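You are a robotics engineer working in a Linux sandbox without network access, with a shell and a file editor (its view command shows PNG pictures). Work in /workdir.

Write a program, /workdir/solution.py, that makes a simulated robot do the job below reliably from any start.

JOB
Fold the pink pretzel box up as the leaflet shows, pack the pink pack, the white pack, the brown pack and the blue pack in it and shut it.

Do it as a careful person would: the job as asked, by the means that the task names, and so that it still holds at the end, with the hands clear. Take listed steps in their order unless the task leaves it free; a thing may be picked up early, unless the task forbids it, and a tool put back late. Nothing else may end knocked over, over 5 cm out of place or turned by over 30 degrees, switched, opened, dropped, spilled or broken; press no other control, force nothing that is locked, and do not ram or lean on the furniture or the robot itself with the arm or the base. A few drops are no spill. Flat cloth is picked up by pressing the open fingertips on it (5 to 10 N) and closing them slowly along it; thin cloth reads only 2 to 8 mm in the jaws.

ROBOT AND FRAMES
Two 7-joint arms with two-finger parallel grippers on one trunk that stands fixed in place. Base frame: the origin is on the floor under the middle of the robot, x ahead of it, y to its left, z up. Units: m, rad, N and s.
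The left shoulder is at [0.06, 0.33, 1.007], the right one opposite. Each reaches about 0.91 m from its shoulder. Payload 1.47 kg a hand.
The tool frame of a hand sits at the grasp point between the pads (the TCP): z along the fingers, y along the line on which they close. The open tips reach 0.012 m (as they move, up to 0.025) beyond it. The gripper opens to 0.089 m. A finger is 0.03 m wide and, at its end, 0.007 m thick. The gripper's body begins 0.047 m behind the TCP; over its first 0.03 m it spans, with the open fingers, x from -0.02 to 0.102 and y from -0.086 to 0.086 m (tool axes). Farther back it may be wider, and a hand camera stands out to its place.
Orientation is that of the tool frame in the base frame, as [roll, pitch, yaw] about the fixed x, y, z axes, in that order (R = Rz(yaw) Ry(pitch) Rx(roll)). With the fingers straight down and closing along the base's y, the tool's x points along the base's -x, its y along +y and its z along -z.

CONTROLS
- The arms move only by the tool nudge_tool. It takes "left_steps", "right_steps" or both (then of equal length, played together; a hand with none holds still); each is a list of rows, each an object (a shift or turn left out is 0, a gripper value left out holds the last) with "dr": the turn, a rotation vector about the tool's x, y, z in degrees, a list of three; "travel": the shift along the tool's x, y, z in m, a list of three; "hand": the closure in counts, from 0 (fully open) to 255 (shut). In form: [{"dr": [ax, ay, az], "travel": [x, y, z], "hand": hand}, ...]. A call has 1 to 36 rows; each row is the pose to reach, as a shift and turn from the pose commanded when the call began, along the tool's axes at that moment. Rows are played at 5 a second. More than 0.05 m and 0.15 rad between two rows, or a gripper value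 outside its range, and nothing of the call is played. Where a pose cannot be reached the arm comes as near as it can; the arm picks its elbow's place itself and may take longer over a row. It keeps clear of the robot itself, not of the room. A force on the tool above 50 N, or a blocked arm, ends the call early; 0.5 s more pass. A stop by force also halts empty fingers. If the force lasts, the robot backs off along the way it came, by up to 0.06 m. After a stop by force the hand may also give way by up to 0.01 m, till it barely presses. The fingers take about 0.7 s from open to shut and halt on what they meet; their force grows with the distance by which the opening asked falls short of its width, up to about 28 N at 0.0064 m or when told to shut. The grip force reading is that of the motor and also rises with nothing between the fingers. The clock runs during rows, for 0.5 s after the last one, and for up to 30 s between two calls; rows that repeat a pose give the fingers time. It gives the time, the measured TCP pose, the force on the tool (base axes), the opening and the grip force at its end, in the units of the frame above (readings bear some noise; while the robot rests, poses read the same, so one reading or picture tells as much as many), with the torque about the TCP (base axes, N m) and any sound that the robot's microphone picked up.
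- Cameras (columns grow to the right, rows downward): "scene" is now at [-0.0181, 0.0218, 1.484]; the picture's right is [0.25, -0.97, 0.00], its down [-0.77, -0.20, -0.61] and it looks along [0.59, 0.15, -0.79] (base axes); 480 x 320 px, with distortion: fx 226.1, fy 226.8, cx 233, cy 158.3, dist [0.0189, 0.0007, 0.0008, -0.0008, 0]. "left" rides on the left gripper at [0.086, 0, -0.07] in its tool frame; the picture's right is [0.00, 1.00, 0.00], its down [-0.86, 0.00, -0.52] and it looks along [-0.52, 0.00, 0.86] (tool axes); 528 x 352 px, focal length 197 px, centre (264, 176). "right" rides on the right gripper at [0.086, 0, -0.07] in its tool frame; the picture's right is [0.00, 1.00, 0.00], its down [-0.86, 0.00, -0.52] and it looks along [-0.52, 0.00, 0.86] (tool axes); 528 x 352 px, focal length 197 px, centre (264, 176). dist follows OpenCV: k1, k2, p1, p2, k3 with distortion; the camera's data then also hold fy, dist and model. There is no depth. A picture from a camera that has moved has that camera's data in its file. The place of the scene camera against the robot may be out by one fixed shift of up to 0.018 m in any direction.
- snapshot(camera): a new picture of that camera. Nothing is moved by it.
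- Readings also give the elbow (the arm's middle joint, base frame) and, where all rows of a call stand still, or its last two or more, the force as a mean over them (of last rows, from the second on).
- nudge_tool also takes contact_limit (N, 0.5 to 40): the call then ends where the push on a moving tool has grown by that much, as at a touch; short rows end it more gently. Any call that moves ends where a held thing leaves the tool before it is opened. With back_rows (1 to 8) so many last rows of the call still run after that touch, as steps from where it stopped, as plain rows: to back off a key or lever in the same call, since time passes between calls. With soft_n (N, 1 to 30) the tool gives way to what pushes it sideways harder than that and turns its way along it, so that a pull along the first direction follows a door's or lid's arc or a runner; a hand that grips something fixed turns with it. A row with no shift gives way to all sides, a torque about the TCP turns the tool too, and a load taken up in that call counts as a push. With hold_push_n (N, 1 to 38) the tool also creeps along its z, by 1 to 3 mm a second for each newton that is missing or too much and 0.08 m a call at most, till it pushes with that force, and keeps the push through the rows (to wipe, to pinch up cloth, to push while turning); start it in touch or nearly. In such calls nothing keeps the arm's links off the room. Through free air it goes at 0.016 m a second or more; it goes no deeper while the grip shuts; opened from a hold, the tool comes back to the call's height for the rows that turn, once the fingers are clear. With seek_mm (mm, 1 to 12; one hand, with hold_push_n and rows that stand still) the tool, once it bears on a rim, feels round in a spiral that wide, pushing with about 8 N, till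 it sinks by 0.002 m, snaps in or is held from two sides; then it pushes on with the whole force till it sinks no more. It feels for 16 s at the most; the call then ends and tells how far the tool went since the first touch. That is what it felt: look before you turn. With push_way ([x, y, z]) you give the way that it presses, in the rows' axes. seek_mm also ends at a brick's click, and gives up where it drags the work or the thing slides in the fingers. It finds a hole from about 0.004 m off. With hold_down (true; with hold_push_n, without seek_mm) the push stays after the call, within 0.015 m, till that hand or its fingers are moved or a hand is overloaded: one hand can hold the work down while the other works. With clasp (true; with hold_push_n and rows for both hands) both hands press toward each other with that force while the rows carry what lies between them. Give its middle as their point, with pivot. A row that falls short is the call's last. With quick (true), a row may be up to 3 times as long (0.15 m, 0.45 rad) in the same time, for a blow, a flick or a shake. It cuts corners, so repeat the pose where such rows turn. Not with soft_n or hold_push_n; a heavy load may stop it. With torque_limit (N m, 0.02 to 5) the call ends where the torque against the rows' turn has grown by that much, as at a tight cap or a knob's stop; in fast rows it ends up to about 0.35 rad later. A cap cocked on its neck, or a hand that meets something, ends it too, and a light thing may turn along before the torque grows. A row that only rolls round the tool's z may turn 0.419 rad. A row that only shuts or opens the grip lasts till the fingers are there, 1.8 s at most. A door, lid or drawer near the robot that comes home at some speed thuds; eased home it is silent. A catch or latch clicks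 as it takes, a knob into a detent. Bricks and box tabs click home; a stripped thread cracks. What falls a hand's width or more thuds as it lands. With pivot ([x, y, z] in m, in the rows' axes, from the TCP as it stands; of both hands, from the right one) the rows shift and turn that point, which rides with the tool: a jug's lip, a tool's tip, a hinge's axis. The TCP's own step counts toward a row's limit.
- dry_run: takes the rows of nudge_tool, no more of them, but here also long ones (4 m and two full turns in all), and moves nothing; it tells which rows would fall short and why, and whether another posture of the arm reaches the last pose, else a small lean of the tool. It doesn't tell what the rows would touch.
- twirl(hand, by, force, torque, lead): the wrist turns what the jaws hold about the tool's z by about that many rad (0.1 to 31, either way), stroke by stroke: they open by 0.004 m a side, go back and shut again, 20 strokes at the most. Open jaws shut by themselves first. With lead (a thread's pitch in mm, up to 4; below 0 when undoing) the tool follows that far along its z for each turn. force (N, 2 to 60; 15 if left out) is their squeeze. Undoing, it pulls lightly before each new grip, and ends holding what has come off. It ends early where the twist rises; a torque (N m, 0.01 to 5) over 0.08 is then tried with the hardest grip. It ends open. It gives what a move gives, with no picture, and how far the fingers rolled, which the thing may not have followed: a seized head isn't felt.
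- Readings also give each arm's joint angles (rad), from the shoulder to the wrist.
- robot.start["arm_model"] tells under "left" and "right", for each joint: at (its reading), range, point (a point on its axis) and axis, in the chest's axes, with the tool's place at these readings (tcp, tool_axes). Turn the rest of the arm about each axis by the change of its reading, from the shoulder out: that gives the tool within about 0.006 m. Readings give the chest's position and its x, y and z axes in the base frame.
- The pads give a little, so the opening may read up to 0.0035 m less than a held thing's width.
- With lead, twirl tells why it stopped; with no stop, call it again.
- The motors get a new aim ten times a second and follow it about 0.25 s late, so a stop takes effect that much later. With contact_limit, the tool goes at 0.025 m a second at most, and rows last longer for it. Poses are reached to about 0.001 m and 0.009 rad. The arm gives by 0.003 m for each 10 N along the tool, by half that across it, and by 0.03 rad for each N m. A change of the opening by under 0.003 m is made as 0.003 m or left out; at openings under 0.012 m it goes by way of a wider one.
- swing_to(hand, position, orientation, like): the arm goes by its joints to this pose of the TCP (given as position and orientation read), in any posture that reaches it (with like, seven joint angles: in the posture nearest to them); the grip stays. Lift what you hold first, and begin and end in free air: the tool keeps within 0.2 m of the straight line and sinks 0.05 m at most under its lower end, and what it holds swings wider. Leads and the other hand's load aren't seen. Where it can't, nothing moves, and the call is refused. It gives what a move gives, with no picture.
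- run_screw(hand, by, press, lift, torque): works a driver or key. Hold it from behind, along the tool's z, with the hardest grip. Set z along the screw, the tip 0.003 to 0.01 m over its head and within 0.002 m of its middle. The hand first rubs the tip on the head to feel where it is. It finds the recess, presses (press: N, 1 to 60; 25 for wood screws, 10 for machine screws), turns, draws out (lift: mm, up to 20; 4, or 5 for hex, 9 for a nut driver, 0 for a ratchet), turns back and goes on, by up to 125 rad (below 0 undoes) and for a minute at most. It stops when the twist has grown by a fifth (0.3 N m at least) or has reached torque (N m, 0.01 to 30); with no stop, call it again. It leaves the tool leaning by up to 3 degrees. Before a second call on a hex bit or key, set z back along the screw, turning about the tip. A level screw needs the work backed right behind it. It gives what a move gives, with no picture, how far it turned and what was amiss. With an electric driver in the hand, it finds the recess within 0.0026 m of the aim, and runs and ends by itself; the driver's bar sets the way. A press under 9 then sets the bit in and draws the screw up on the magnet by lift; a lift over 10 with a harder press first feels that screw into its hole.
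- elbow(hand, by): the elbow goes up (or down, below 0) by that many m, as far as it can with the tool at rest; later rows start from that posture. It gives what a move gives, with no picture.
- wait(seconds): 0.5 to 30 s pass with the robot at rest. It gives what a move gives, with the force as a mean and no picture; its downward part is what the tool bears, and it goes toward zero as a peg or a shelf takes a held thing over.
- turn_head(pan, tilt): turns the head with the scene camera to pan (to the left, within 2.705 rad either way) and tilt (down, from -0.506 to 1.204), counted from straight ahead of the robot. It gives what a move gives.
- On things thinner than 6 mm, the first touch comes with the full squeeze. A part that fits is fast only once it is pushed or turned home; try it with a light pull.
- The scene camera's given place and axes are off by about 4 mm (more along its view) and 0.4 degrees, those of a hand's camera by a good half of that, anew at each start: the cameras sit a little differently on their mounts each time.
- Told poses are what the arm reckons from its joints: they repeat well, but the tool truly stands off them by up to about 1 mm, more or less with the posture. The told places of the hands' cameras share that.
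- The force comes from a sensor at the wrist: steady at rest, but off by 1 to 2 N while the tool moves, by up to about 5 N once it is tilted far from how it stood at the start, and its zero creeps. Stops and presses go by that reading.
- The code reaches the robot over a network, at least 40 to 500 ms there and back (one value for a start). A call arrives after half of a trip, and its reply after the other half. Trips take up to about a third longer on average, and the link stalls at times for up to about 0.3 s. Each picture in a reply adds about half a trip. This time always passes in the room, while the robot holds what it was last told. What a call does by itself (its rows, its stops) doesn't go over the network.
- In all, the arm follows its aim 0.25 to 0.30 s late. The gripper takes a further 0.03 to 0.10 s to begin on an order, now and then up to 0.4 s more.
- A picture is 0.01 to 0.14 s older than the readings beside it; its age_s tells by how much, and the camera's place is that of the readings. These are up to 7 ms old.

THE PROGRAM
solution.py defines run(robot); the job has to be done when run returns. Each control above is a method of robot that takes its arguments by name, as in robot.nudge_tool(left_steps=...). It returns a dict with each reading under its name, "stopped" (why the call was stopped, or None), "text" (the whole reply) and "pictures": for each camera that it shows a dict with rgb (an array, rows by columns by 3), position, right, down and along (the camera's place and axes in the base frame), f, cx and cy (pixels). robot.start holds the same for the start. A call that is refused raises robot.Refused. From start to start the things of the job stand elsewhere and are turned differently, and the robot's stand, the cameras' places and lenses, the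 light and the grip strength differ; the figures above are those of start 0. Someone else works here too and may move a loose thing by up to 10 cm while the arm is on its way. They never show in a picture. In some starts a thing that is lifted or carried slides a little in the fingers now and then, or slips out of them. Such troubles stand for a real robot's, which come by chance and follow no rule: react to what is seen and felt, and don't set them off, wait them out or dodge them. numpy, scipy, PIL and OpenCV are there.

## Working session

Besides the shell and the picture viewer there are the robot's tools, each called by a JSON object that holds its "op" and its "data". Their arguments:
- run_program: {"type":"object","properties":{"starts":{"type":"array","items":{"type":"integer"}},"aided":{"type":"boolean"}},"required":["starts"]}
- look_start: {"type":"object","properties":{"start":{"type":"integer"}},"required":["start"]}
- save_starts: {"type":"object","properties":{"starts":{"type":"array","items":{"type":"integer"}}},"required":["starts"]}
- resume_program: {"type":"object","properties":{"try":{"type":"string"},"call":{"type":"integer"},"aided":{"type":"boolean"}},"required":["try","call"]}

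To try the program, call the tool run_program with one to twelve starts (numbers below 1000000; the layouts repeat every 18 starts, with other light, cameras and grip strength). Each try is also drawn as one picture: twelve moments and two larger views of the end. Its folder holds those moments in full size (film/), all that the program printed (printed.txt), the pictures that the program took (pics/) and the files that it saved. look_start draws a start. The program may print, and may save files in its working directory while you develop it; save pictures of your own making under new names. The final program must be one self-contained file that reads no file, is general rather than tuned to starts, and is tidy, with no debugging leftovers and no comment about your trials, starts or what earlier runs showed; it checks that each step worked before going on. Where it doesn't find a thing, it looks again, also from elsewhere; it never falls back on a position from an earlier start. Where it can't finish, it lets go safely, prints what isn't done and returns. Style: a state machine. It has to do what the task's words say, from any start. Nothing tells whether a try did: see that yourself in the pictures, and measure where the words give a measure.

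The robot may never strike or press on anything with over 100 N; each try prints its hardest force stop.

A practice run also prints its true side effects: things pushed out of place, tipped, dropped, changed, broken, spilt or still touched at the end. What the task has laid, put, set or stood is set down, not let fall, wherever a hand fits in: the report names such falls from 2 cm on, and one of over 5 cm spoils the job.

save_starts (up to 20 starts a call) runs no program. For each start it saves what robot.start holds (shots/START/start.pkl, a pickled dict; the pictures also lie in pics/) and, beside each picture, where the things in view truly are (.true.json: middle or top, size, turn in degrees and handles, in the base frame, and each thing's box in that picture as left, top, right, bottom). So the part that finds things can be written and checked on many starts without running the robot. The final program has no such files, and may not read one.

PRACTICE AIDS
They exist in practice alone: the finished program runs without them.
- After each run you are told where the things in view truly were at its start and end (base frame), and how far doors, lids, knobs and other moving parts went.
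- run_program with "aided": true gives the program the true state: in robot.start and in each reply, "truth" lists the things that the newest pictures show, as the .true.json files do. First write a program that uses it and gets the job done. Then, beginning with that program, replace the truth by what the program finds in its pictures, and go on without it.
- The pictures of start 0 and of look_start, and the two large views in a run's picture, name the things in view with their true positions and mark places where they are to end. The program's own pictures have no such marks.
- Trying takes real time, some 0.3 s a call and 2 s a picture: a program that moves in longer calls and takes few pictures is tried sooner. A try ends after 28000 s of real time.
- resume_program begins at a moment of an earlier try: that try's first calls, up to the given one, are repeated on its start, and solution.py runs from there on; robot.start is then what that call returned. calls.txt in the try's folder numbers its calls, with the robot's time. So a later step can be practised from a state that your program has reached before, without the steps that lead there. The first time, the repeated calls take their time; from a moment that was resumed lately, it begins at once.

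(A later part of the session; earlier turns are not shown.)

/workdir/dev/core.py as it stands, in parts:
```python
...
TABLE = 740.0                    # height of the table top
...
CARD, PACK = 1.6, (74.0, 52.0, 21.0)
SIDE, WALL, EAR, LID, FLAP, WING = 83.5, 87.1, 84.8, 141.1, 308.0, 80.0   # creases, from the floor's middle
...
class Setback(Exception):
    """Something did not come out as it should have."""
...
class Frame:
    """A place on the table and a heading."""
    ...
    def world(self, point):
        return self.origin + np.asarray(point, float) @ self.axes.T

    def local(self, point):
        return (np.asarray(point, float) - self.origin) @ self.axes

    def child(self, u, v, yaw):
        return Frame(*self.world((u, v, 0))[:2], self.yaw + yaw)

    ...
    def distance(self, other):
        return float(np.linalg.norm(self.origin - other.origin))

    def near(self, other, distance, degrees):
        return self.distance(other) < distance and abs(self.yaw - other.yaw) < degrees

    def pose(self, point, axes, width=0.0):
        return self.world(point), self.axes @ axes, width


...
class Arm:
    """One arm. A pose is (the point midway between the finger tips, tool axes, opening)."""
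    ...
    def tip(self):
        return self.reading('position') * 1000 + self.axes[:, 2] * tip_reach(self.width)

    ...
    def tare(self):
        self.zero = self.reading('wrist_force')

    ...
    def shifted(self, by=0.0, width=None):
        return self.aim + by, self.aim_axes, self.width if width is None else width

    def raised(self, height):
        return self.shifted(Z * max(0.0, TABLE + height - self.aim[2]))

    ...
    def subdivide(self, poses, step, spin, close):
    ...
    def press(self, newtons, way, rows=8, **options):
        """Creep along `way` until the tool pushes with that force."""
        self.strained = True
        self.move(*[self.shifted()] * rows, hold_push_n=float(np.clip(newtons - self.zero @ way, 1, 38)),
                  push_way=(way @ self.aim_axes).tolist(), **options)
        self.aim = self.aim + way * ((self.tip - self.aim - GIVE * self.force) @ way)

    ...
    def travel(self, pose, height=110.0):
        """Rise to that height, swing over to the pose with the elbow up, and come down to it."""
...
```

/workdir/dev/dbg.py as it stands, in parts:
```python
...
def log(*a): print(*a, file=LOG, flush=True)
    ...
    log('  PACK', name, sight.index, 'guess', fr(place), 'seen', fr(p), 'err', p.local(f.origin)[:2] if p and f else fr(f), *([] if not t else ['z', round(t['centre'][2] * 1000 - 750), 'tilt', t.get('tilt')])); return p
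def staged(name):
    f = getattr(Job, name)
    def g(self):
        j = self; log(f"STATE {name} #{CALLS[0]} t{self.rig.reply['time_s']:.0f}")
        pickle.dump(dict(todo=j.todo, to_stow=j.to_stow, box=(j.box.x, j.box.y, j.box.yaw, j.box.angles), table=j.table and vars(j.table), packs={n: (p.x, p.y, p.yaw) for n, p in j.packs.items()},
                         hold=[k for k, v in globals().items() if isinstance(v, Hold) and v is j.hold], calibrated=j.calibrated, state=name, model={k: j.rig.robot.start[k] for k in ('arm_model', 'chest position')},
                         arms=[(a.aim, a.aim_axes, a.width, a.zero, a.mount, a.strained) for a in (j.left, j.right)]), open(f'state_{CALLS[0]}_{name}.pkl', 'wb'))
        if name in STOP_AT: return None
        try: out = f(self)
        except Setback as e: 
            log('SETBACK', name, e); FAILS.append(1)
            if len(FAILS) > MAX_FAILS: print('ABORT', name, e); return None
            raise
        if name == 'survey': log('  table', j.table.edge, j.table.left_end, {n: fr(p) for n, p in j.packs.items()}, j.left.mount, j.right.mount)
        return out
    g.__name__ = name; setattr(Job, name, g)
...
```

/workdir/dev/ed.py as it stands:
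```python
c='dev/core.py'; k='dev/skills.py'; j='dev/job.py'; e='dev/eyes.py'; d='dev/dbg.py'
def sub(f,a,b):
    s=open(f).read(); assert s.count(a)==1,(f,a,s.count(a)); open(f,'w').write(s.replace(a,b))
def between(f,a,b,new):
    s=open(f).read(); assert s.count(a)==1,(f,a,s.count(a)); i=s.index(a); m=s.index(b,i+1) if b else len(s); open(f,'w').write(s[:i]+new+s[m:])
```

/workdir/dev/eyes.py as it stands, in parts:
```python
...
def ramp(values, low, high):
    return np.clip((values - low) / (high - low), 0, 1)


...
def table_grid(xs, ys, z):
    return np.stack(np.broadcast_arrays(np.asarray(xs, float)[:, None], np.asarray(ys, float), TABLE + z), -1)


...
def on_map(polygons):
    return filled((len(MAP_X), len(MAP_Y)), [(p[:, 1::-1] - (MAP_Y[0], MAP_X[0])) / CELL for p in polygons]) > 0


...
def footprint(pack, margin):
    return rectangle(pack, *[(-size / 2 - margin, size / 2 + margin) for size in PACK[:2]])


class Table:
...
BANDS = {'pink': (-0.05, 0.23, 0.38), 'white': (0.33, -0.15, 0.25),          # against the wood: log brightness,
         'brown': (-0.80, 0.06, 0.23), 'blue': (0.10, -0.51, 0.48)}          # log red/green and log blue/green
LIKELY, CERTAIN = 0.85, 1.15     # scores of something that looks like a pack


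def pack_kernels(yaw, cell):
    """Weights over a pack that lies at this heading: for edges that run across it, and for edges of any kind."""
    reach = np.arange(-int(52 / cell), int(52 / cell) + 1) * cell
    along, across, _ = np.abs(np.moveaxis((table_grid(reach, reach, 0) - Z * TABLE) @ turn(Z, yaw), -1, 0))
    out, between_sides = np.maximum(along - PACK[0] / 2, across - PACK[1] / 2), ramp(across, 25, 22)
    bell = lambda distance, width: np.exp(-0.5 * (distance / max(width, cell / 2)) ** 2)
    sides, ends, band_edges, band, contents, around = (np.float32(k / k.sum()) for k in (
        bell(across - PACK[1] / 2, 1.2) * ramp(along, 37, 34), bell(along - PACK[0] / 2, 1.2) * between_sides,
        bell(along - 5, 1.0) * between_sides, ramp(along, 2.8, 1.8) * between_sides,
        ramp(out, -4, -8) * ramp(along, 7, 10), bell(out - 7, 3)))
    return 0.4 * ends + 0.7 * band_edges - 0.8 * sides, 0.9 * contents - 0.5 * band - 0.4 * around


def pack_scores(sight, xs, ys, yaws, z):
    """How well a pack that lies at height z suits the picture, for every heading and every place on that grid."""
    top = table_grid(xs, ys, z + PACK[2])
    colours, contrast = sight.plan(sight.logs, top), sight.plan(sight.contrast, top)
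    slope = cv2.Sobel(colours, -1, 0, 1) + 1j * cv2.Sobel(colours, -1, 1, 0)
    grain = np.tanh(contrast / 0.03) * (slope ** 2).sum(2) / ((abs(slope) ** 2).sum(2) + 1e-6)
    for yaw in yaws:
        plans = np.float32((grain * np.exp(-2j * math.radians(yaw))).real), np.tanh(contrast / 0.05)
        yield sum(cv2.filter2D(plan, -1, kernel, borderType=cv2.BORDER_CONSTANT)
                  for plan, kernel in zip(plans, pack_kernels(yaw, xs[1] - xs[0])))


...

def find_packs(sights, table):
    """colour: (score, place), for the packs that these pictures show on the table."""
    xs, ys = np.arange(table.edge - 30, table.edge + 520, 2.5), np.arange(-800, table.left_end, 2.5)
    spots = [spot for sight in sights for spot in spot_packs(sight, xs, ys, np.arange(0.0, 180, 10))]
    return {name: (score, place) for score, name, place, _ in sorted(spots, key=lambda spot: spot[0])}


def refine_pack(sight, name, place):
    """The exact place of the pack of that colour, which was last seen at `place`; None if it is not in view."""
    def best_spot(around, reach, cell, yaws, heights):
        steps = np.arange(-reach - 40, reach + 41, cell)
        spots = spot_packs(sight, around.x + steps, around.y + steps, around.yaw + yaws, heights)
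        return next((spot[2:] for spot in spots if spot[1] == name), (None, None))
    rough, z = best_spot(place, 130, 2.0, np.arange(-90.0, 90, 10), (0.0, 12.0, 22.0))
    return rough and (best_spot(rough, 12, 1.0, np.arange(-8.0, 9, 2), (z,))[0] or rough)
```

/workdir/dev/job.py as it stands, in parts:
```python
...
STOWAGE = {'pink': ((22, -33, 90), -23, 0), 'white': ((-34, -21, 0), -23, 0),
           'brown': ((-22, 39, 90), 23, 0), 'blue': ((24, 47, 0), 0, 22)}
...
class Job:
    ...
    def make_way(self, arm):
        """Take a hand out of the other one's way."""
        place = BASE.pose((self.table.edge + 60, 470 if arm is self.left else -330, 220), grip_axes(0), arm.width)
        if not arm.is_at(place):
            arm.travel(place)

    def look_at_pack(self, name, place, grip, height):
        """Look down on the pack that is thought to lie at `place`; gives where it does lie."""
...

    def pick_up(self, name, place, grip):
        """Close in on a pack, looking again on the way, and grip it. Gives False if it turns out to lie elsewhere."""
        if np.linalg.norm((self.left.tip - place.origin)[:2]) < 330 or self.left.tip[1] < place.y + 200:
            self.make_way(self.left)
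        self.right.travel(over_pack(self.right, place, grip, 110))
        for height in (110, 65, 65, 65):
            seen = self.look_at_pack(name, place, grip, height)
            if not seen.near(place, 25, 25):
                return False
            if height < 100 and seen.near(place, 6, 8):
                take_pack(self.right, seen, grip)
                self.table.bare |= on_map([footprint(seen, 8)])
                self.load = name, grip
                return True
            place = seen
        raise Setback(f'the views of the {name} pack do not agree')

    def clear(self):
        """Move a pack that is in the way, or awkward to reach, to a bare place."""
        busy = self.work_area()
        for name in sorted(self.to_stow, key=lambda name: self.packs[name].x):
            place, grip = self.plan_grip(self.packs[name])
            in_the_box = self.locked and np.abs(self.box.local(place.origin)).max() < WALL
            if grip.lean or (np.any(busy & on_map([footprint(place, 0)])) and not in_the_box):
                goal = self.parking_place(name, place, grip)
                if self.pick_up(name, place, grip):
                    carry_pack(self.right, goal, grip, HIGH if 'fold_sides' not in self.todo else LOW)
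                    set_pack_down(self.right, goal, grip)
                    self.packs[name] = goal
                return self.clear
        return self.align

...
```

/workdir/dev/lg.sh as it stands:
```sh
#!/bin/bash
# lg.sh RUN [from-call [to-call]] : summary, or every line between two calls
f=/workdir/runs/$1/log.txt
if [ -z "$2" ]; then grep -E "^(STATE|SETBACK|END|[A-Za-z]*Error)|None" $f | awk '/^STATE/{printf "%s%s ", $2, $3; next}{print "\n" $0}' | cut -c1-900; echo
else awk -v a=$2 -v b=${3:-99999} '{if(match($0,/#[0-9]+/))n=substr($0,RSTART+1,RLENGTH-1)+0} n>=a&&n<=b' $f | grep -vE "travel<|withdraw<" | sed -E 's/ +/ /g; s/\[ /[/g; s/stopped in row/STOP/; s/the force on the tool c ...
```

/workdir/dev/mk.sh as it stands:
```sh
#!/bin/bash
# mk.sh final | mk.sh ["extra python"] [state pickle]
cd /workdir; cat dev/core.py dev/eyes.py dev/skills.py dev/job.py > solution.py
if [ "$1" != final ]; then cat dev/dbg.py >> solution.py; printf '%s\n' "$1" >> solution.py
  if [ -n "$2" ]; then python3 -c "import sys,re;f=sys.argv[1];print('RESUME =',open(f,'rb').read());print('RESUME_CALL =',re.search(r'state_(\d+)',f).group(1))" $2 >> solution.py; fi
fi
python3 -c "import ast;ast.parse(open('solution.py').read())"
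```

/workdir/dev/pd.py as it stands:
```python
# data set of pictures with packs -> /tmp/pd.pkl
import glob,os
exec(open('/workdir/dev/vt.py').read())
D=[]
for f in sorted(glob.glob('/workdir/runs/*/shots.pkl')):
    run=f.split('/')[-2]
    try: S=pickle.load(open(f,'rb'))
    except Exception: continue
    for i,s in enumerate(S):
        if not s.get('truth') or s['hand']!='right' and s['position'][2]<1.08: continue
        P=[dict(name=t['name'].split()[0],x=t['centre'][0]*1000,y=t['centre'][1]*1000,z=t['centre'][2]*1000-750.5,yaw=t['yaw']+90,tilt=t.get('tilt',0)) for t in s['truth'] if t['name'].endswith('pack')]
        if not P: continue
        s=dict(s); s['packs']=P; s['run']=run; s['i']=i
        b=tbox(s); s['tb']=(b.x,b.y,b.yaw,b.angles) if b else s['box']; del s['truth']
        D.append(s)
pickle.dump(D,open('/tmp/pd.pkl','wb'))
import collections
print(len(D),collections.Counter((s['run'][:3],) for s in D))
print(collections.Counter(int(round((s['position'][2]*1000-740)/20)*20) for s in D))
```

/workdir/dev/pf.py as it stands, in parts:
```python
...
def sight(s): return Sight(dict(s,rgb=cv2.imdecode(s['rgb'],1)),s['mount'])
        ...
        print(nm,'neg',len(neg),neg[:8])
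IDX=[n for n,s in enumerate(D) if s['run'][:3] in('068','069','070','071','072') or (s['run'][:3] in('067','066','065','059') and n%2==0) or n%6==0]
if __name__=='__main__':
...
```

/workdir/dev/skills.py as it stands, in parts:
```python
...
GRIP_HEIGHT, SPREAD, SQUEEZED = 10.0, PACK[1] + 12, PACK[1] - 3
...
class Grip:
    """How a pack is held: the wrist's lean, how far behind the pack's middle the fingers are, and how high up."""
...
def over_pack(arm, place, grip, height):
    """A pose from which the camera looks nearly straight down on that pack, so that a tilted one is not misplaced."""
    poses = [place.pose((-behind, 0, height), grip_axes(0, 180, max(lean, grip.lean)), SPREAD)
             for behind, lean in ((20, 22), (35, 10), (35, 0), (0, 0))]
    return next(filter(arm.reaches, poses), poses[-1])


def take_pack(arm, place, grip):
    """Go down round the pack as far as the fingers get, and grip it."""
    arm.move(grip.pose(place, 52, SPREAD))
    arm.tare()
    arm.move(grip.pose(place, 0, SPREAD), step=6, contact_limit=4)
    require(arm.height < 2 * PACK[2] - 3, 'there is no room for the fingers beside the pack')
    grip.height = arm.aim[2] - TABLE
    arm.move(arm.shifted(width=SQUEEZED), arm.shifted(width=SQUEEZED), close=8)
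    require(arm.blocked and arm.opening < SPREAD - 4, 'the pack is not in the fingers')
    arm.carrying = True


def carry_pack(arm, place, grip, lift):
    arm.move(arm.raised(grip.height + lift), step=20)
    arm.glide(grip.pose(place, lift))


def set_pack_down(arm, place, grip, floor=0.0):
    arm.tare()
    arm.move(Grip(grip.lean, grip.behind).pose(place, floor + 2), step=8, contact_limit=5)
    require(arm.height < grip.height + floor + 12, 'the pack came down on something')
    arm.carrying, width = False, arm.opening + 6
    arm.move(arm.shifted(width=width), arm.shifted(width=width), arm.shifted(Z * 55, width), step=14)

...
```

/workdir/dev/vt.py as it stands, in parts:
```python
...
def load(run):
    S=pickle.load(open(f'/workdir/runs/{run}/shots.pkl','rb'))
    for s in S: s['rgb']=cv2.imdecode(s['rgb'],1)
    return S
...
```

{"op": "resume_program", "data": {"try": "067_start10", "call": 354, "aided": true}}

```text
start 10: the program ran to its end; ended at 840 s after 86 calls; force stops 0; side effects: none; picture: runs/073_start10/film.png
truly, at the start (base frame, m): pink pretzel box middle [0.629, 0.169, 0.741], turned -26.0 degrees; pink pack middle [0.518, -0.025, 0.752], turned 7.0 degrees; pink pretzel box inside top [0.629, 0.17, 0.742], turned -26.0 degrees; white pack middle [0.562, -0.132, 0.75], turned -93.0 degrees; brown pack middle [0.778, -0.045, 0.75], turned -6.0 degrees; blue pack middle [0.679, -0.076, 0.75], turned -123.0 degrees; pink pretzel box left side middle [0.529, 0.217, 0.741], turned to 0.0 degrees (shut 90.0, open 0.0); pink pretzel box left back ear middle [0.579, 0.319, 0.741], turned to 0.0 degrees (shut 90.0, open 0.0); pink pretzel box back wall middle [0.679, 0.271, 0.741], turned to -0.0 degrees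 (shut 90.0, open 0.0); pink pretzel box left front ear middle [0.479, 0.115, 0.741], turned to -0.0 degrees (shut 90.0, open 0.0); pink pretzel box front wall middle [0.578, 0.066, 0.741], turned to -0.0 degrees (shut 90.0, open 0.0); pink pretzel box right side middle [0.728, 0.12, 0.741], turned to -0.0 degrees (shut 90.0, open 0.0); pink pretzel box right back ear middle [0.777, 0.222, 0.741], turned to 0.0 degrees (shut 90.0, open 0.0); pink pretzel box left lid wing middle [0.637, 0.419, 0.741], turned to 0.0 degrees (shut 90.0, open 0.0); pink pretzel box lid middle [0.727, 0.371, 0.741], turned to 0.0 degrees (shut 90.0, open 0.0); pink pretzel box wall top middle [0.566, 0.04, 0.741], turned to -0.0 degrees (shut 90.0, open 0.0)
truly, at the end (base frame, m): pink pretzel box middle [0.579, 0.019, 0.741], turned 18.0 degrees; pink pack middle [0.63, 0.002, 0.752], turned 18.0 degrees; pink pretzel box inside top [0.579, 0.02, 0.742], turned 18.0 degrees; white pack middle [0.561, -0.032, 0.752], turned -72.0 degrees; brown pack middle [0.525, 0.042, 0.752], turned -162.0 degrees; blue pack middle [0.589, 0.07, 0.752], turned -73.0 degrees; pink pretzel box left back ear middle [0.501, 0.081, 0.768], turned to 94.0 degrees (shut 90.0, open 0.0); pink pretzel box right back ear middle [0.606, 0.116, 0.768], turned to 91.8 degrees (shut 90.0, open 0.0); pink pretzel box left side middle [0.499, -0.006, 0.768], turned to 88.9 degrees (shut 90.0, open 0.0); pink pretzel box back wall middle [0.545, 0.128, 0.741], turned to 0.0 degrees (shut 90.0, open 0.0); pink pretzel box right side middle [0.659, 0.045, 0.768], turned to 88.9 degrees (shut 90.0, open 0.0); pink pretzel box wall top middle [0.605, -0.062, 0.795], turned to 82.0 degrees (shut 90.0, open 0.0); pink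 pretzel box inner wall middle [0.604, -0.059, 0.769], turned to 97.2 degrees (shut 90.0, open 0.0); pink pretzel box lid flap middle [0.486, 0.312, 0.769], turned to 89.9 degrees (shut 90.0, open 0.0); pink pretzel box front wall middle [0.606, -0.064, 0.768], turned to 89.5 degrees (shut 90.0, open 0.0); pink pretzel box right front ear middle [0.657, -0.045, 0.768], turned to 89.6 degrees (shut 90.0, open 0.0)
truly, parts that move: pink pretzel box left side turns from 90 (shut) to 0 (open) degrees: 0 at the start, 0 to 88.9 on the way, 88.9 at the end; pink pretzel box left back ear turns from 90 (shut) to 0 (open) degrees: 0 at the start, 0 to 94 on the way, 94 at the end; pink pretzel box back wall turns from 90 (shut) to 0 (open) degrees: -0 at the start, -0 to -0 on the way, 0 at the end; pink pretzel box left front ear turns from 90 (shut) to 0 (open) degrees: -0 at the start, -0 to 89.6 on the way, 89.6 at the end; pink pretzel box front wall turns from 90 (shut) to 0 (open) degrees: -0 at the start, -0 to 89.5 on the way, 89.5 at the end; pink pretzel box right side turns from 90 (shut) to 0 (open) degrees: -0 at the start, -0 to 88.9 on the way, 88.9 at the end; pink pretzel box right back ear turns from 90 (shut) to 0 (open) degrees: 0 at the start, 0 to 91.9 on the way, 91.8 at the end; pink pretzel box left lid wing turns from 90 (shut) to 0 (open) degrees: 0 at the start, 0 to 90.5 on the way, 90.5 at the end
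Not done: the lid is not shut.
```

```bash
cd /workdir && dev/lg.sh $(ls runs | tail -1) 354 | grep -E "PACK|SETBACK|STATE|STOP|Error|line|END|REFUS" | cut -c1-150
```

```text
STATE fill #354 t682
 PACK pink 0 guess [495 -260 0.0] seen [494 -260 0.0] err [0. 0.] z 0 tilt 0
 PACK pink 1 guess [494 -260 0.0] seen [494 -260 -2.0] err [0. 0.] z 0 tilt 0
 PACK pink 3 guess [610 -7 107.5] seen [610 -7 107.5] err [0.6 0. ] z 2 tilt 0
 PACK pink 4 guess [632 0 107.5] seen [630 1 109.5] err [0.7 -0.1] z 2 tilt 0
STATE fill #377 t721
 PACK white 5 guess [540 -495 0.0] seen [540 -495 2.0] err [1. -0.] z 0 tilt 0
 PACK white 6 guess [540 -495 2.0] seen [540 -495 2.0] err [1. -0.] z 0 tilt 0
 PACK white 8 guess [553 -12 17.5] seen [553 -12 17.5] err [0.7 -0.3] z 2 tilt 0
 PACK white 9 guess [560 -34 17.5] seen [560 -32 17.5] err [0.8 -0.4] z 2 tilt 0
STATE fill #400 t762
 PACK brown 10 guess [500 -380 -90.0] seen [499 -377 -90.0] err [1. -0.] z 0 tilt 0
 PACK brown 11 guess [499 -377 -90.0] seen [499 -377 -90.0] err [1. -0.] z 0 tilt 0
 #414 t791 r set_pack_down<fill [-21. 38.1 16.6] F[-0.1 -0.2 1.2] w52.0 STOP 8 (right hand): 
 PACK brown 13 guess [547 49 107.5] seen [548 48 107.5] err [1.3 0.3] z 2 tilt 0
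 PACK brown 14 guess [525 42 107.5] seen [525 41 107.5] err [0.9 -0.6] z 2 tilt 0
STATE fill #423 t806
 PACK blue 15 guess [680 -480 -90.0] seen [680 -480 -92.0] err [1. 0.] z 0 tilt 0
 PACK blue 16 guess [680 -480 -92.0] seen [680 -480 -90.0] err [1. -0.] z 0 tilt 0
 PACK blue 18 guess [588 70 17.5] seen [588 70 17.5] err [0.7 -0.6] z 2 tilt 0
STATE shut #440 t839
END 839.2 ['shut']
```

```bash
cd /workdir && python3 - <<'E'
exec(open('dev/ed.py').read())
sub(d,"def staged(name):",'''INJECT = None
_move = Arm.move
def move(self, *poses, **o):
    if INJECT and self.carrying and self.blocked and 'contact_limit' not in o and sys._getframe(3).f_code.co_name != 'put_down':
        ps = self.subdivide(poses, o.get('step', 35.0), o.get('spin', 7.0), 25.0)
        hit = [i for i, p in enumerate(ps) if INJECT[0].random() < INJECT[1](J[0].box.local(p[0]))]
        if hit:
            i = hit[0]; self.carrying = False; log('INJECT', J[0].load[0], J[0].box.local(ps[i][0]))
            nxt = ps[min(i + 1, len(ps) - 1)]
            _move(self, *ps[:i], (*ps[i][:2], 56), (*nxt[:2], 62), step=60, spin=8.5); _move(self, self.shifted(Z * 45, 62)); _move(self, self.shifted(width=49)); self.carrying = True
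            raise Setback('injected slip')
    return _move(self, *poses, **o)
Arm.move = move
def staged(name):''')
E
dev/mk.sh "MAX_FAILS=14; STOP_AT=('shut',); INJECT=(np.random.default_rng(1), lambda p: 0.035)" runs/067_start6/state_355_fill.pkl
```

```text
(no output)
```

{"op": "resume_program", "data": {"try": "067_start6", "call": 355, "aided": true}}

```text
start 6: the program ran to its end; ended at 1038 s after 336 calls; force stops 0; side effects: wb pack white was dropped, not set down; white pack was let fall 7 cm into its place; picture: runs/074_start6/film.png
truly, at the start (base frame, m): pink pretzel box middle [0.459, 0.251, 0.741], turned 15.0 degrees; pink pack middle [0.372, 0.011, 0.75], turned -150.0 degrees; pink pretzel box inside top [0.459, 0.252, 0.742], turned 15.0 degrees; white pack middle [0.387, -0.109, 0.75], turned -71.0 degrees; brown pack middle [0.482, -0.025, 0.75], turned -97.0 degrees; blue pack middle [0.652, -0.03, 0.75], turned 96.0 degrees; pink pretzel box back wall middle [0.43, 0.362, 0.741], turned to -0.0 degrees (shut 90.0, open 0.0); pink pretzel box right side middle [0.566, 0.279, 0.741], turned to -0.0 degrees (shut 90.0, open 0.0); pink pretzel box left side middle [0.352, 0.223, 0.741], turned to -0.0 degrees (shut 90.0, open 0.0); pink pretzel box right back ear middle [0.537, 0.389, 0.741], turned to 0.0 degrees (shut 90.0, open 0.0); pink pretzel box left back ear middle [0.324, 0.333, 0.741], turned to 0.0 degrees (shut 90.0, open 0.0); pink pretzel box front wall middle [0.488, 0.141, 0.741], turned to -0.0 degrees (shut 90.0, open 0.0); pink pretzel box wall top middle [0.496, 0.112, 0.741], turned to -0.0 degrees (shut 90.0, open 0.0); pink pretzel box right front ear middle [0.595, 0.169, 0.741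], turned to -0.0 degrees (shut 90.0, open 0.0); pink pretzel box left front ear middle [0.381, 0.113, 0.741], turned to -0.0 degrees (shut 90.0, open 0.0); pink pretzel box lid middle [0.402, 0.469, 0.741], turned to 0.0 degrees (shut 90.0, open 0.0)
truly, at the end (base frame, m): pink pretzel box middle [0.437, -0.034, 0.741], turned 19.0 degrees; pink pack middle [0.49, -0.049, 0.752], turned 19.0 degrees; pink pretzel box inside top [0.436, -0.033, 0.742], turned 19.0 degrees; white pack middle [0.419, -0.086, 0.752], turned 109.0 degrees; brown pack middle [0.35, -0.356, 0.75], turned -89.0 degrees; blue pack middle [0.375, -0.619, 0.75], turned 89.0 degrees; pink pretzel box wall top middle [0.464, -0.115, 0.795], turned to 85.6 degrees (shut 90.0, open 0.0); pink pretzel box left side middle [0.358, -0.061, 0.768], turned to 90.2 degrees (shut 90.0, open 0.0); pink pretzel box left front ear middle [0.413, -0.132, 0.768], turned to 89.6 degrees (shut 90.0, open 0.0); pink pretzel box inner wall middle [0.463, -0.112, 0.769], turned to 93.6 degrees (shut 90.0, open 0.0); pink pretzel box front wall middle [0.465, -0.117, 0.768], turned to 89.5 degrees (shut 90.0, open 0.0); pink pretzel box right front ear middle [0.516, -0.097, 0.768], turned to 89.6 degrees (shut 90.0, open 0.0); pink pretzel box left back ear middle [0.358, 0.028, 0.768], turned to 90.0 degrees (shut 90.0, open 0.0); pink pretzel box right side middle [0.516, -0.007, 0.768], turned to 89.0 degrees (shut 90.0, open 0.0); pink pretzel box lid flap middle [0.336, 0.258, 0.769], turned to 86.4 degrees (shut 90.0, open 0.0); pink pretzel box right back ear middle [0.461, 0.064, 0.768], turned to 90.3 degrees (shut 90.0, open 0.0)
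truly, parts that move: pink pretzel box back wall turns from 90 (shut) to 0 (open) degrees: -0 at the start, -0 to -0 on the way, 0 at the end; pink pretzel box right side turns from 90 (shut) to 0 (open) degrees: -0 at the start, -0 to 89 on the way, 89 at the end; pink pretzel box left side turns from 90 (shut) to 0 (open) degrees: -0 at the start, -0 to 90.2 on the way, 90.2 at the end; pink pretzel box right back ear turns from 90 (shut) to 0 (open) degrees: 0 at the start, 0 to 90.5 on the way, 90.3 at the end; pink pretzel box left back ear turns from 90 (shut) to 0 (open) degrees: 0 at the start, 0 to 90.2 on the way, 90 at the end; pink pretzel box front wall turns from 90 (shut) to 0 (open) degrees: -0 at the start, -0 to 89.5 on the way, 89.5 at the end; pink pretzel box wall top turns from 90 (shut) to 0 (open) degrees: -0 at the start, -0 to 85.6 on the way, 85.6 at the end; pink pretzel box right front ear turns from 90 (shut) to 0 (open) degrees: -0 at the start, -0 to 89.6 on the way, 89.6 at the end
survey: injected slip
fill: the pack is not in the fingers
fill: the pack is not in the fingers
fill: the pack is not in the fingers
fill: the pack is not in the fingers
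fill: the pack is not in the fingers
fill: injected slip
fill: injected slip
fill: injected slip
fill: there is no room for the fingers beside the pack
fill: there is no room for the fingers beside the pack
fill: there is no room for the fingers beside the pack
fill: there is no room for the fingers beside the pack
Not done: not every pack is in the box, the lid is not shut.
```

```bash
cd /workdir && cat > dev/pg.sh <<'E'
#!/bin/bash
# pack summary of a run
/workdir/dev/lg.sh ${1:-$(ls /workdir/runs | tail -1)} ${2:-0} | grep -E "PACK|SETBACK|STATE|STOP|Error|line|END|REFUS|INJECT|take_pack<.* w5" | awk '/PACK/&&/z [02] tilt 0/&&!/None/&&/err \[-?[012]\.[0-9]* -?[012]\./{printf "."; next} /take_pack/&&/w5[12]\.[0-9]/&&/ 1[0-3]\.[0-9]?\] F/{next} /STATE/{printf " %s%s", $2,$3; next} {print "\n" $0}' | sed -E 's/guess \[[^]]*\] //; s/F\[[^]]*\] //' | grep -v '^$' | cut -c1-170
E
chmod +x dev/pg.sh; dev/pg.sh
```

```text
 fill#355..
INJECT pink [-127.4 -337.1 38. ]
SETBACK fill injected slip
 survey#373 clear#381 align#381 fill#383
 PACK pink 5 seen [408 -418 -22.0] err [-1.2 -1. ] z 11 tilt 27
 PACK pink 6 seen [406 -420 -20.0] err [-0.6 0.3] z 11 tilt 27
 #390 t646 r move<take_pack [-152.8 -372.1 20.4] w63.9 STOP 9 (right hand): 
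SETBACK fill the pack is not in the fingers
 survey#396 clear#403 align#403 fill#405
 PACK pink 10 seen [404 -428 -18.0] err [-1. -0.3] z 10 tilt 23
 PACK pink 11 seen [403 -429 -18.0] err [-0.3 1. ] z 10 tilt 23
 #412 t675 r move<take_pack [-158.6 -380.3 20.6] w63.9 STOP 9 (right hand): 
 #413 t676 r move<take_pack [-158.7 -379.6 24.9] w49.6 STOP 3 (right hand): the held thing left the tool; the commanded pose is now the 
SETBACK fill the pack is not in the fingers
 survey#419 clear#426 align#426 fill#428..
 #435 t703 r move<take_pack [-161.9 -386.5 20.3] w63.9 STOP 9 (right hand): 
SETBACK fill the pack is not in the fingers
 survey#441 clear#448 align#448 fill#450..
 #457 t732 r move<take_pack [-162. -387.4 20.5] w63.5 STOP 9 (right hand): 
SETBACK fill the pack is not in the fingers
 survey#463 clear#470 align#470 fill#472..
 #479 t760 r move<take_pack [-160.8 -388.4 20.3] w63.9 STOP 9 (right hand): 
SETBACK fill the pack is not in the fingers
 survey#485 clear#492 align#492 fill#494..
 #501 t789 r move<take_pack [-170.5 -396.5 19.8] w63.9 STOP 9 (right hand): 
 #508 t802 r move<set_pack_down [22.2 -32.1 18.8] w52.1 STOP 10 (right hand): 
.. fill#517..
INJECT white [-47.7 -320.3 38. ]
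SETBACK fill injected slip
 survey#534 clear#549 align#549 fill#551
 PACK white 44 seen [498 -345 -46.0] err [0.1 -5.7] z 4 tilt 0
 PACK white 45 seen [497 -346 -44.0] err [-0.1 -4.2] z 4 tilt 0
INJECT white [-39.2 -242.9 38. ]
SETBACK fill injected slip
 survey#568 clear#583 align#583 fill#585
 PACK white 53 seen [472 -286 -23.0] err [-0.8 0.6] z 4 tilt 0
 clear#588 align#588 fill#589
 PACK white 55 seen [471 -288 -21.0] err [-0.6 2.8] z 4 tilt 0
 PACK white 56 seen [471 -288 -23.0] err [-0.7 2.8] z 4 tilt 0
INJECT white [-34. -21. 76.]
SETBACK fill injected slip
 survey#607 clear#614 align#614 fill#616..
 #623 t953 r move<take_pack [-34.5 -43.7 56.2] w63.9 STOP 3 (right hand): 
SETBACK fill there is no room for the fingers beside the pack
 survey#628 clear#635 align#635 fill#637..
 #644 t978 r move<take_pack [-34.1 -42.9 54.9] w63.9 STOP 3 (right hand): 
SETBACK fill there is no room for the fingers beside the pack
 survey#649 clear#656 align#656 fill#658..
 #665 t1005 r move<take_pack [-33.5 -43.9 56.3] w63.9 STOP 3 (right hand): 
SETBACK fill there is no room for the fingers beside the pack
 survey#670 clear#677 align#677 fill#679..
 #686 t1031 r move<take_pack [-34.3 -42.2 49. ] w63.9 STOP 4 (right hand): 
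SETBACK fill there is no room for the fingers beside the pack
END 1038.4 ['fill', 'shut']
```

```bash
cd /workdir && python3 - <<'E'
exec(open('dev/ed.py').read())
between(k,"def take_pack(","def carry_pack",'''def take_pack(arm, place, grip):
    """Go down round the pack as far as the fingers get, and grip it. Gives False if that did not work."""
    arm.move(grip.pose(place, 52, SPREAD))
    arm.tare()
    arm.move(grip.pose(place, 0, SPREAD), step=6, contact_limit=4)
    if arm.height < 2 * PACK[2] - 3:
        grip.height = arm.aim[2] - TABLE
        arm.move(arm.shifted(width=SQUEEZED), arm.shifted(width=SQUEEZED), close=8)
        arm.carrying = arm.blocked and arm.opening < SPREAD - 4
    return arm.carrying


def draw_pack(arm, place, goal, grip):
    """Draw a pack aside by pressing on its top; one that stands on edge falls flat."""
    arm.move(arm.shifted(width=SPREAD), (*arm.raised(70)[:2], SPREAD), step=20)
    arm.move(grip.pose(place, 60, 0), close=35)
    arm.tare()
    arm.move(grip.pose(place, 5, 0), step=6, contact_limit=2)
    arm.press(3, -Z)
    arm.move(arm.shifted(goal.origin - place.origin), step=5, hold_push_n=3)


''')
between(j,"    def pick_up(self","    def clear(self",'''    def in_the_box(self, place):
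        return self.locked and np.abs(self.box.local(place.origin)).max() < WALL

    def roomier_place(self, name, place):
        """A place near a hemmed-in pack at which the fingers fit round it."""
        if self.in_the_box(place):
            return self.box.child(*STOWAGE[name][0])
        return max((place.child(0, y, 0) for y in (-35, 35)), key=lambda side: self.table.bare[on_map([footprint(side, 15)])].mean())

    def pick_up(self, name, place, grip):
        """Close in on a pack, looking again on the way, and grip it. Gives False if it turns out to lie elsewhere."""
        if np.linalg.norm((self.left.tip - place.origin)[:2]) < 330 or self.left.tip[1] < place.y + 200:
            self.make_way(self.left)
        self.right.travel(over_pack(self.right, place, grip, 110))
        for height in (110, 65, 65, 65):
            before, place = place, self.look_at_pack(name, place, grip, height)
            if not place.near(before, 25, 25):
                return False
            if height < 100 and place.near(before, 6, 8):
                break
        if not take_pack(self.right, place, grip):
            draw_pack(self.right, place, self.roomier_place(name, place), Grip(grip.lean))
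            raise Setback(f'the {name} pack could not be gripped where it lay')
        self.table.bare |= on_map([footprint(place, 8)])
        self.load = name, grip
        return True

''')
sub(j,"""            in_the_box = self.locked and np.abs(self.box.local(place.origin)).max() < WALL
""","")
sub(j,"and not in_the_box):","and not self.in_the_box(place)):")
# on-edge template
sub(e,'''def pack_kernels(yaw, cell):
    """Weights over a pack that lies at this heading: for edges that run across it, and for edges of any kind."""''','''def pack_kernels(yaw, cell, width):
    """Weights over the top of a pack at this heading: for edges that run across it, and for edges of any kind."""''')
sub(e,"np.maximum(along - PACK[0] / 2, across - PACK[1] / 2), ramp(across, 25, 22)","np.maximum(along - PACK[0] / 2, across - width / 2), ramp(width / 2 - across, 1, 4)")
sub(e,"bell = lambda distance, width: np.exp(-0.5 * (distance / max(width, cell / 2)) ** 2)","bell = lambda distance, blur: np.exp(-0.5 * (distance / max(blur, cell / 2)) ** 2)")
sub(e,"bell(across - PACK[1] / 2, 1.2)","bell(across - width / 2, 1.2)")
between(e,"def pack_scores(","def find_packs",'''def pack_scores(sight, xs, ys, yaws, top):
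    """How well a pack with that top suits the picture, for every heading and every place on the grid."""
    grid = table_grid(xs, ys, top[1])
    colours, contrast = sight.plan(sight.logs, grid), sight.plan(sight.contrast, grid)
    slope = cv2.Sobel(colours, -1, 0, 1) + 1j * cv2.Sobel(colours, -1, 1, 0)
    grain = np.tanh(contrast / 0.03) * (slope ** 2).sum(2) / ((abs(slope) ** 2).sum(2) + 1e-6)
    for yaw in yaws:
        plans = np.float32((grain * np.exp(-2j * math.radians(yaw))).real), np.tanh(contrast / 0.05)
        yield sum(cv2.filter2D(plan, -1, kernel, borderType=cv2.BORDER_CONSTANT)
                  for plan, kernel in zip(plans, pack_kernels(yaw, xs[1] - xs[0], top[0]))) - top[2]


def spot_packs(sight, xs, ys, yaws, tops=TOPS[:1]):
    """Everything on that grid that looks like a pack, best first: (score, colour, place, top)."""
    scores = np.array([list(pack_scores(sight, xs, ys, yaws, top)) for top in tops])
    best, spots = scores.max((0, 1)), []
    while best.max() > LIKELY:
        i, j = np.unravel_index(best.argmax(), best.shape)
        kind, k = np.unravel_index(scores[..., i, j].argmax(), scores.shape[:2])
        place, (width, height, _) = Frame(xs[i], ys[j], yaws[k]), tops[kind]
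        band = place.world([[(0, share * width, height) for share in np.linspace(-0.4, 0.4, 11)]])
        tint = np.median(sight.plan(sight.tint, band)[0], axis=0)
        spots += [(float(best[i, j]), name, place, tops[kind]) for name, colour in BANDS.items()
                  if np.linalg.norm((tint - colour) * (0.25, 1, 1)) < 0.15]
        best[np.hypot(xs[:, None] - xs[i], ys - ys[j]) < 42] = 0
    return spots


''')
sub(e,"LIKELY, CERTAIN =","""# A pack's top face: its width, its height and the doubt that it earns. The pack lies flat, tilted, on another, on edge.
TOPS = (PACK[1], PACK[2], 0.0), (PACK[1], 33.0, 0.1), (PACK[1], 43.0, 0.17), (PACK[2], PACK[1], 0.2)
LIKELY, CERTAIN =""")
sub(e,"def best_spot(around, reach, cell, yaws, heights):","def best_spot(around, reach, cell, yaws, tops):")
sub(e,"around.yaw + yaws, heights)","around.yaw + yaws, tops)")
sub(e,"rough, z = best_spot(place, 130, 2.0, np.arange(-90.0, 90, 10), (0.0, 12.0, 22.0))","rough, top = best_spot(place, 130, 2.0, np.arange(-90.0, 90, 10), TOPS)")
sub(e,"np.arange(-8.0, 9, 2), (z,))","np.arange(-8.0, 9, 2), [top])")
E
python3 dev/pd.py >/dev/null; sed -i "s/('068','069','070','071','072')/('068','069','070','071','072','074')/" dev/pf.py; python3 dev/pt.py; python3 - <<'E'
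exec(open('/workdir/dev/pf.py').read().split("if __name__")[0])
for s in D:
    for p in s['packs']:
        if 45<p['tilt']<170 and s['position'][2]<1.05:
            S=sight(s); st=np.arange(-170,171,2.); t=Frame(p['x'],p['y'],p['yaw'])
            print(s['run'],s['i'],p['name'],p['z'],p['tilt'],[(round(q[0],2),q[1],int(q[2].distance(t)),q[3][1]) for q in spot_packs(S,t.x+st,t.y+st,np.arange(0,180,10.),TOPS)])
E
```

```text
S False 160 err [ 2.69  4.72 99.   99.  ] score/yaw [0.   0.   1.12 1.38 1.66]
S True 32 err [ 2.69  5.1   6.7  10.7 ] score/yaw [0.85 1.03 1.08 1.14 1.33]
C False 250 err [ 1.36  2.5  99.   99.  ] score/yaw [ 1.  1.  1.  1. 99.]
C True 30 err [ 2.8  17.76 99.   99.  ] score/yaw [ 1.  1.  1.  1. 99.]
false [('white', 1.08), ('white', 1.01), ('white', 1.0), ('white', 0.99), ('white', 0.99), ('pink', 0.98), ('white', 0.97), ('brown', 0.97), ('pink', 0.96), ('white', 0.95), ('white', 0.94), ('white', 0.93), ('brown', 0.93), ('white', 0.92), ('pink', 0.91)] 30
069_start6 7 pink 27.5 64 []
069_start6 8 pink 26.5 90 []
071_start11 5 pink 15.5 90 [(1.19, 'pink', 0, 52.0)]
071_start11 6 pink 15.5 90 []
071_start11 7 pink 15.5 90 [(0.87, 'pink', 2, 52.0)]
072_start1 41 brown 15.5 90 [(1.22, 'brown', 0, 52.0)]
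072_start1 42 brown 15.5 90 [(0.94, 'brown', 0, 52.0)]
072_start1 43 brown 15.5 90 [(0.98, 'brown', 0, 52.0)]
072_start1 44 brown 15.5 90 []
072_start1 45 brown 15.5 90 []
072_start1 46 brown 15.5 90 []
072_start1 47 brown 15.5 90 []
072_start1 48 brown 15.5 90 []
072_start1 49 brown 15.5 90 [(1.12, 'blue', 202, 33.0)]
072_start1 50 brown 15.5 90 [(1.02, 'blue', 202, 33.0)]
072_start1 51 brown 15.5 90 []
072_start1 52 brown 15.5 90 [(1.33, 'blue', 94, 21.0), (0.92, 'brown', 0, 52.0)]
072_start1 53 brown 15.5 90 [(1.12, 'blue', 96, 21.0)]
072_start1 54 brown 15.5 90 [(1.62, 'blue', 88, 21.0)]
```

View /tmp/a.png

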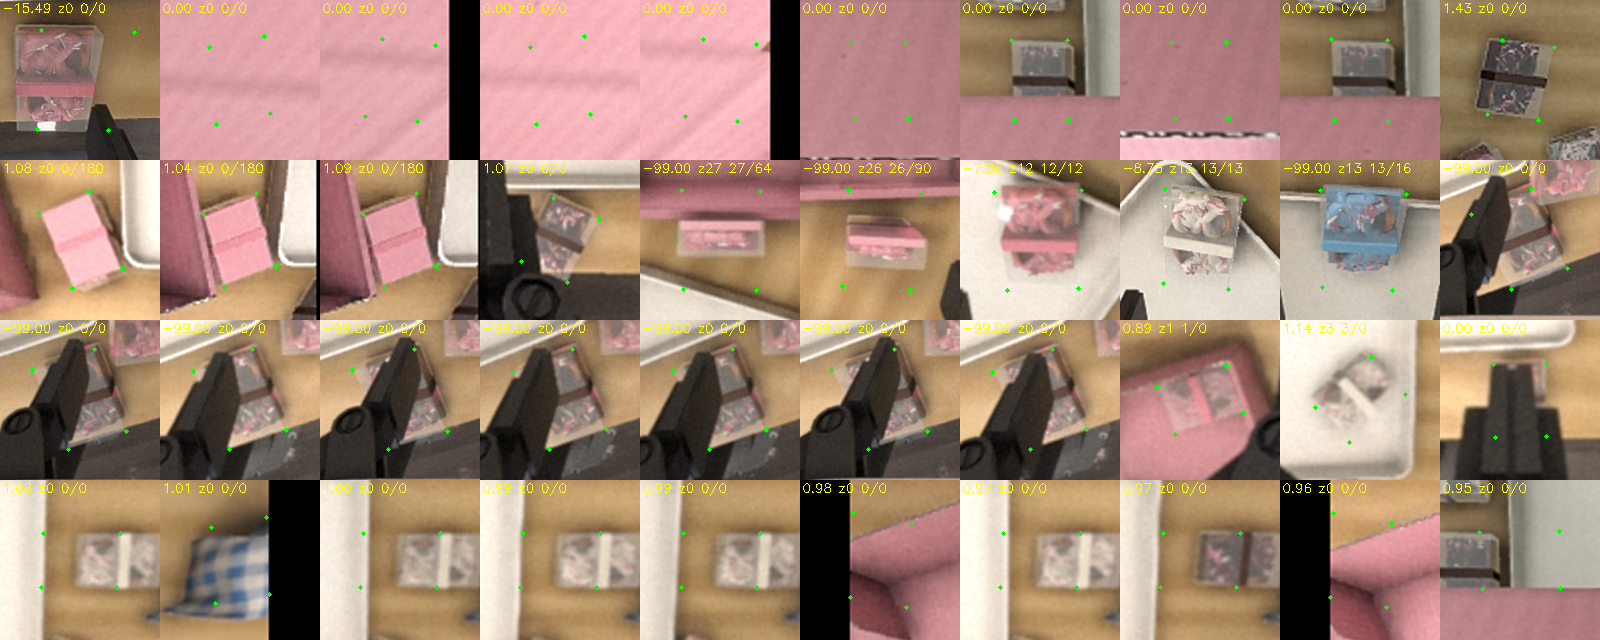

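```bash
cd /workdir && dev/mk.sh "MAX_FAILS=20; STOP_AT=('shut',); INJECT=(np.random.default_rng(1), lambda p: 0.035)" runs/067_start6/state_355_fill.pkl
```

```text
(no output)
```

{"op": "resume_program", "data": {"try": "067_start6", "call": 355, "aided": true}}

```text
start 6: the program ran to its end; ended at 895 s after 208 calls; force stops 0; side effects: none; picture: runs/075_start6/film.png
truly, at the start (base frame, m): pink pretzel box middle [0.459, 0.251, 0.741], turned 15.0 degrees; pink pack middle [0.372, 0.011, 0.75], turned -150.0 degrees; pink pretzel box inside top [0.459, 0.252, 0.742], turned 15.0 degrees; white pack middle [0.387, -0.109, 0.75], turned -71.0 degrees; brown pack middle [0.482, -0.025, 0.75], turned -97.0 degrees; blue pack middle [0.652, -0.03, 0.75], turned 96.0 degrees; pink pretzel box back wall middle [0.43, 0.362, 0.741], turned to -0.0 degrees (shut 90.0, open 0.0); pink pretzel box right side middle [0.566, 0.279, 0.741], turned to -0.0 degrees (shut 90.0, open 0.0); pink pretzel box left side middle [0.352, 0.223, 0.741], turned to -0.0 degrees (shut 90.0, open 0.0); pink pretzel box right back ear middle [0.537, 0.389, 0.741], turned to 0.0 degrees (shut 90.0, open 0.0); pink pretzel box left back ear middle [0.324, 0.333, 0.741], turned to 0.0 degrees (shut 90.0, open 0.0); pink pretzel box front wall middle [0.488, 0.141, 0.741], turned to -0.0 degrees (shut 90.0, open 0.0); pink pretzel box wall top middle [0.496, 0.112, 0.741], turned to -0.0 degrees (shut 90.0, open 0.0); pink pretzel box right front ear middle [0.595, 0.169, 0.741], turned to -0.0 degrees (shut 90.0, open 0.0); pink pretzel box left front ear middle [0.381, 0.113, 0.741], turned to -0.0 degrees (shut 90.0, open 0.0); pink pretzel box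 lid middle [0.402, 0.469, 0.741], turned to 0.0 degrees (shut 90.0, open 0.0)
truly, at the end (base frame, m): pink pretzel box middle [0.433, -0.019, 0.741], turned 18.0 degrees; pink pack middle [0.486, -0.035, 0.752], turned 19.0 degrees; pink pretzel box inside top [0.432, -0.018, 0.742], turned 18.0 degrees; white pack middle [0.416, -0.071, 0.752], turned 109.0 degrees; brown pack middle [0.381, 0.003, 0.752], turned 19.0 degrees; blue pack middle [0.442, 0.033, 0.752], turned 109.0 degrees; pink pretzel box left back ear middle [0.355, 0.045, 0.768], turned to 90.2 degrees (shut 90.0, open 0.0); pink pretzel box right back ear middle [0.46, 0.078, 0.768], turned to 90.5 degrees (shut 90.0, open 0.0); pink pretzel box left side middle [0.353, -0.045, 0.768], turned to 90.2 degrees (shut 90.0, open 0.0); pink pretzel box back wall middle [0.398, 0.09, 0.741], turned to 0.0 degrees (shut 90.0, open 0.0); pink pretzel box right side middle [0.513, 0.007, 0.768], turned to 89.0 degrees (shut 90.0, open 0.0); pink pretzel box wall top middle [0.459, -0.1, 0.795], turned to 85.6 degrees (shut 90.0, open 0.0); pink pretzel box inner wall middle [0.458, -0.097, 0.769], turned to 93.6 degrees (shut 90.0, open 0.0); pink pretzel box front wall middle [0.459, -0.102, 0.768], turned to 89.5 degrees (shut 90.0, open 0.0); pink pretzel box right front ear middle [0.511, -0.083, 0.768], turned to 89.6 degrees (shut 90.0, open 0.0); pink pretzel box lid flap middle [0.339, 0.275, 0.768], turned to 86.6 degrees (shut 90.0, open 0.0)
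truly, parts that move: pink pretzel box back wall turns from 90 (shut) to 0 (open) degrees: -0 at the start, -0 to -0 on the way, 0 at the end; pink pretzel box right side turns from 90 (shut) to 0 (open) degrees: -0 at the start, -0 to 89 on the way, 89 at the end; pink pretzel box left side turns from 90 (shut) to 0 (open) degrees: -0 at the start, -0 to 90.2 on the way, 90.2 at the end; pink pretzel box right back ear turns from 90 (shut) to 0 (open) degrees: 0 at the start, 0 to 90.5 on the way, 90.5 at the end; pink pretzel box left back ear turns from 90 (shut) to 0 (open) degrees: 0 at the start, 0 to 90.2 on the way, 90.2 at the end; pink pretzel box front wall turns from 90 (shut) to 0 (open) degrees: -0 at the start, -0 to 89.5 on the way, 89.5 at the end; pink pretzel box wall top turns from 90 (shut) to 0 (open) degrees: -0 at the start, -0 to 85.6 on the way, 85.6 at the end; pink pretzel box right front ear turns from 90 (shut) to 0 (open) degrees: -0 at the start, -0 to 89.6 on the way, 89.6 at the end
survey: injected slip
fill: injected slip
fill: injected slip
fill: injected slip
Not done: the lid is not shut.
```

```bash
cd /workdir && dev/pg.sh
```

```text
 fill#355..
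INJECT pink [-126.8 -337.3 38. ]
SETBACK fill injected slip
 survey#373 clear#381 align#381 fill#383
 PACK pink 5 seen [419 -416 -28.0] err [-0.7 1.3] z 14 tilt 20
 PACK pink 6 seen [419 -416 -28.0] err [-0.7 1.3] z 14 tilt 20
 #390 t647 r move<take_pack [-139.3 -373.2 20.6] w63.9 STOP 9 (right hand): 
.. fill#406..
INJECT white [-50.7 -361.7 38. ]
SETBACK fill injected slip
 survey#423 clear#438 align#438 fill#440
 PACK white 19 seen [530 -356 -80.0] err [4. -3.2] z 13 tilt 13
 PACK white 20 seen [532 -356 -78.0] err [4.7 -4.6] z 13 tilt 13
INJECT white [-15.8 -324.1 38. ]
SETBACK fill injected slip
 survey#457 clear#464 align#464 fill#466
 PACK white 24 seen [532 -343 -48.0] err [0.2 -4.2] z 4 tilt 0
 PACK white 25 seen [532 -343 -46.0] err [0.1 -4.2] z 4 tilt 0
INJECT white [-16.6 -283.5 38. ]
SETBACK fill injected slip
 survey#483 clear#498 align#498 fill#500
 PACK white 33 seen [511 -310 -30.0] err [-2.8 -1.1] z 4 tilt 0
 PACK white 34 seen [507 -310 -32.0] err [0.1 1.8] z 4 tilt 0
.. fill#523.... fill#546... shut#563
END 894.3 ['shut']
```

```bash
cd /workdir && dev/mk.sh "MAX_FAILS=20; STOP_AT=('shut',); INJECT=(np.random.default_rng(2), lambda p: 0.2 if p[1] > -40 and p[2] > 60 else 0)" runs/067_start1/state_377_fill.pkl
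```

```text
(no output)
```

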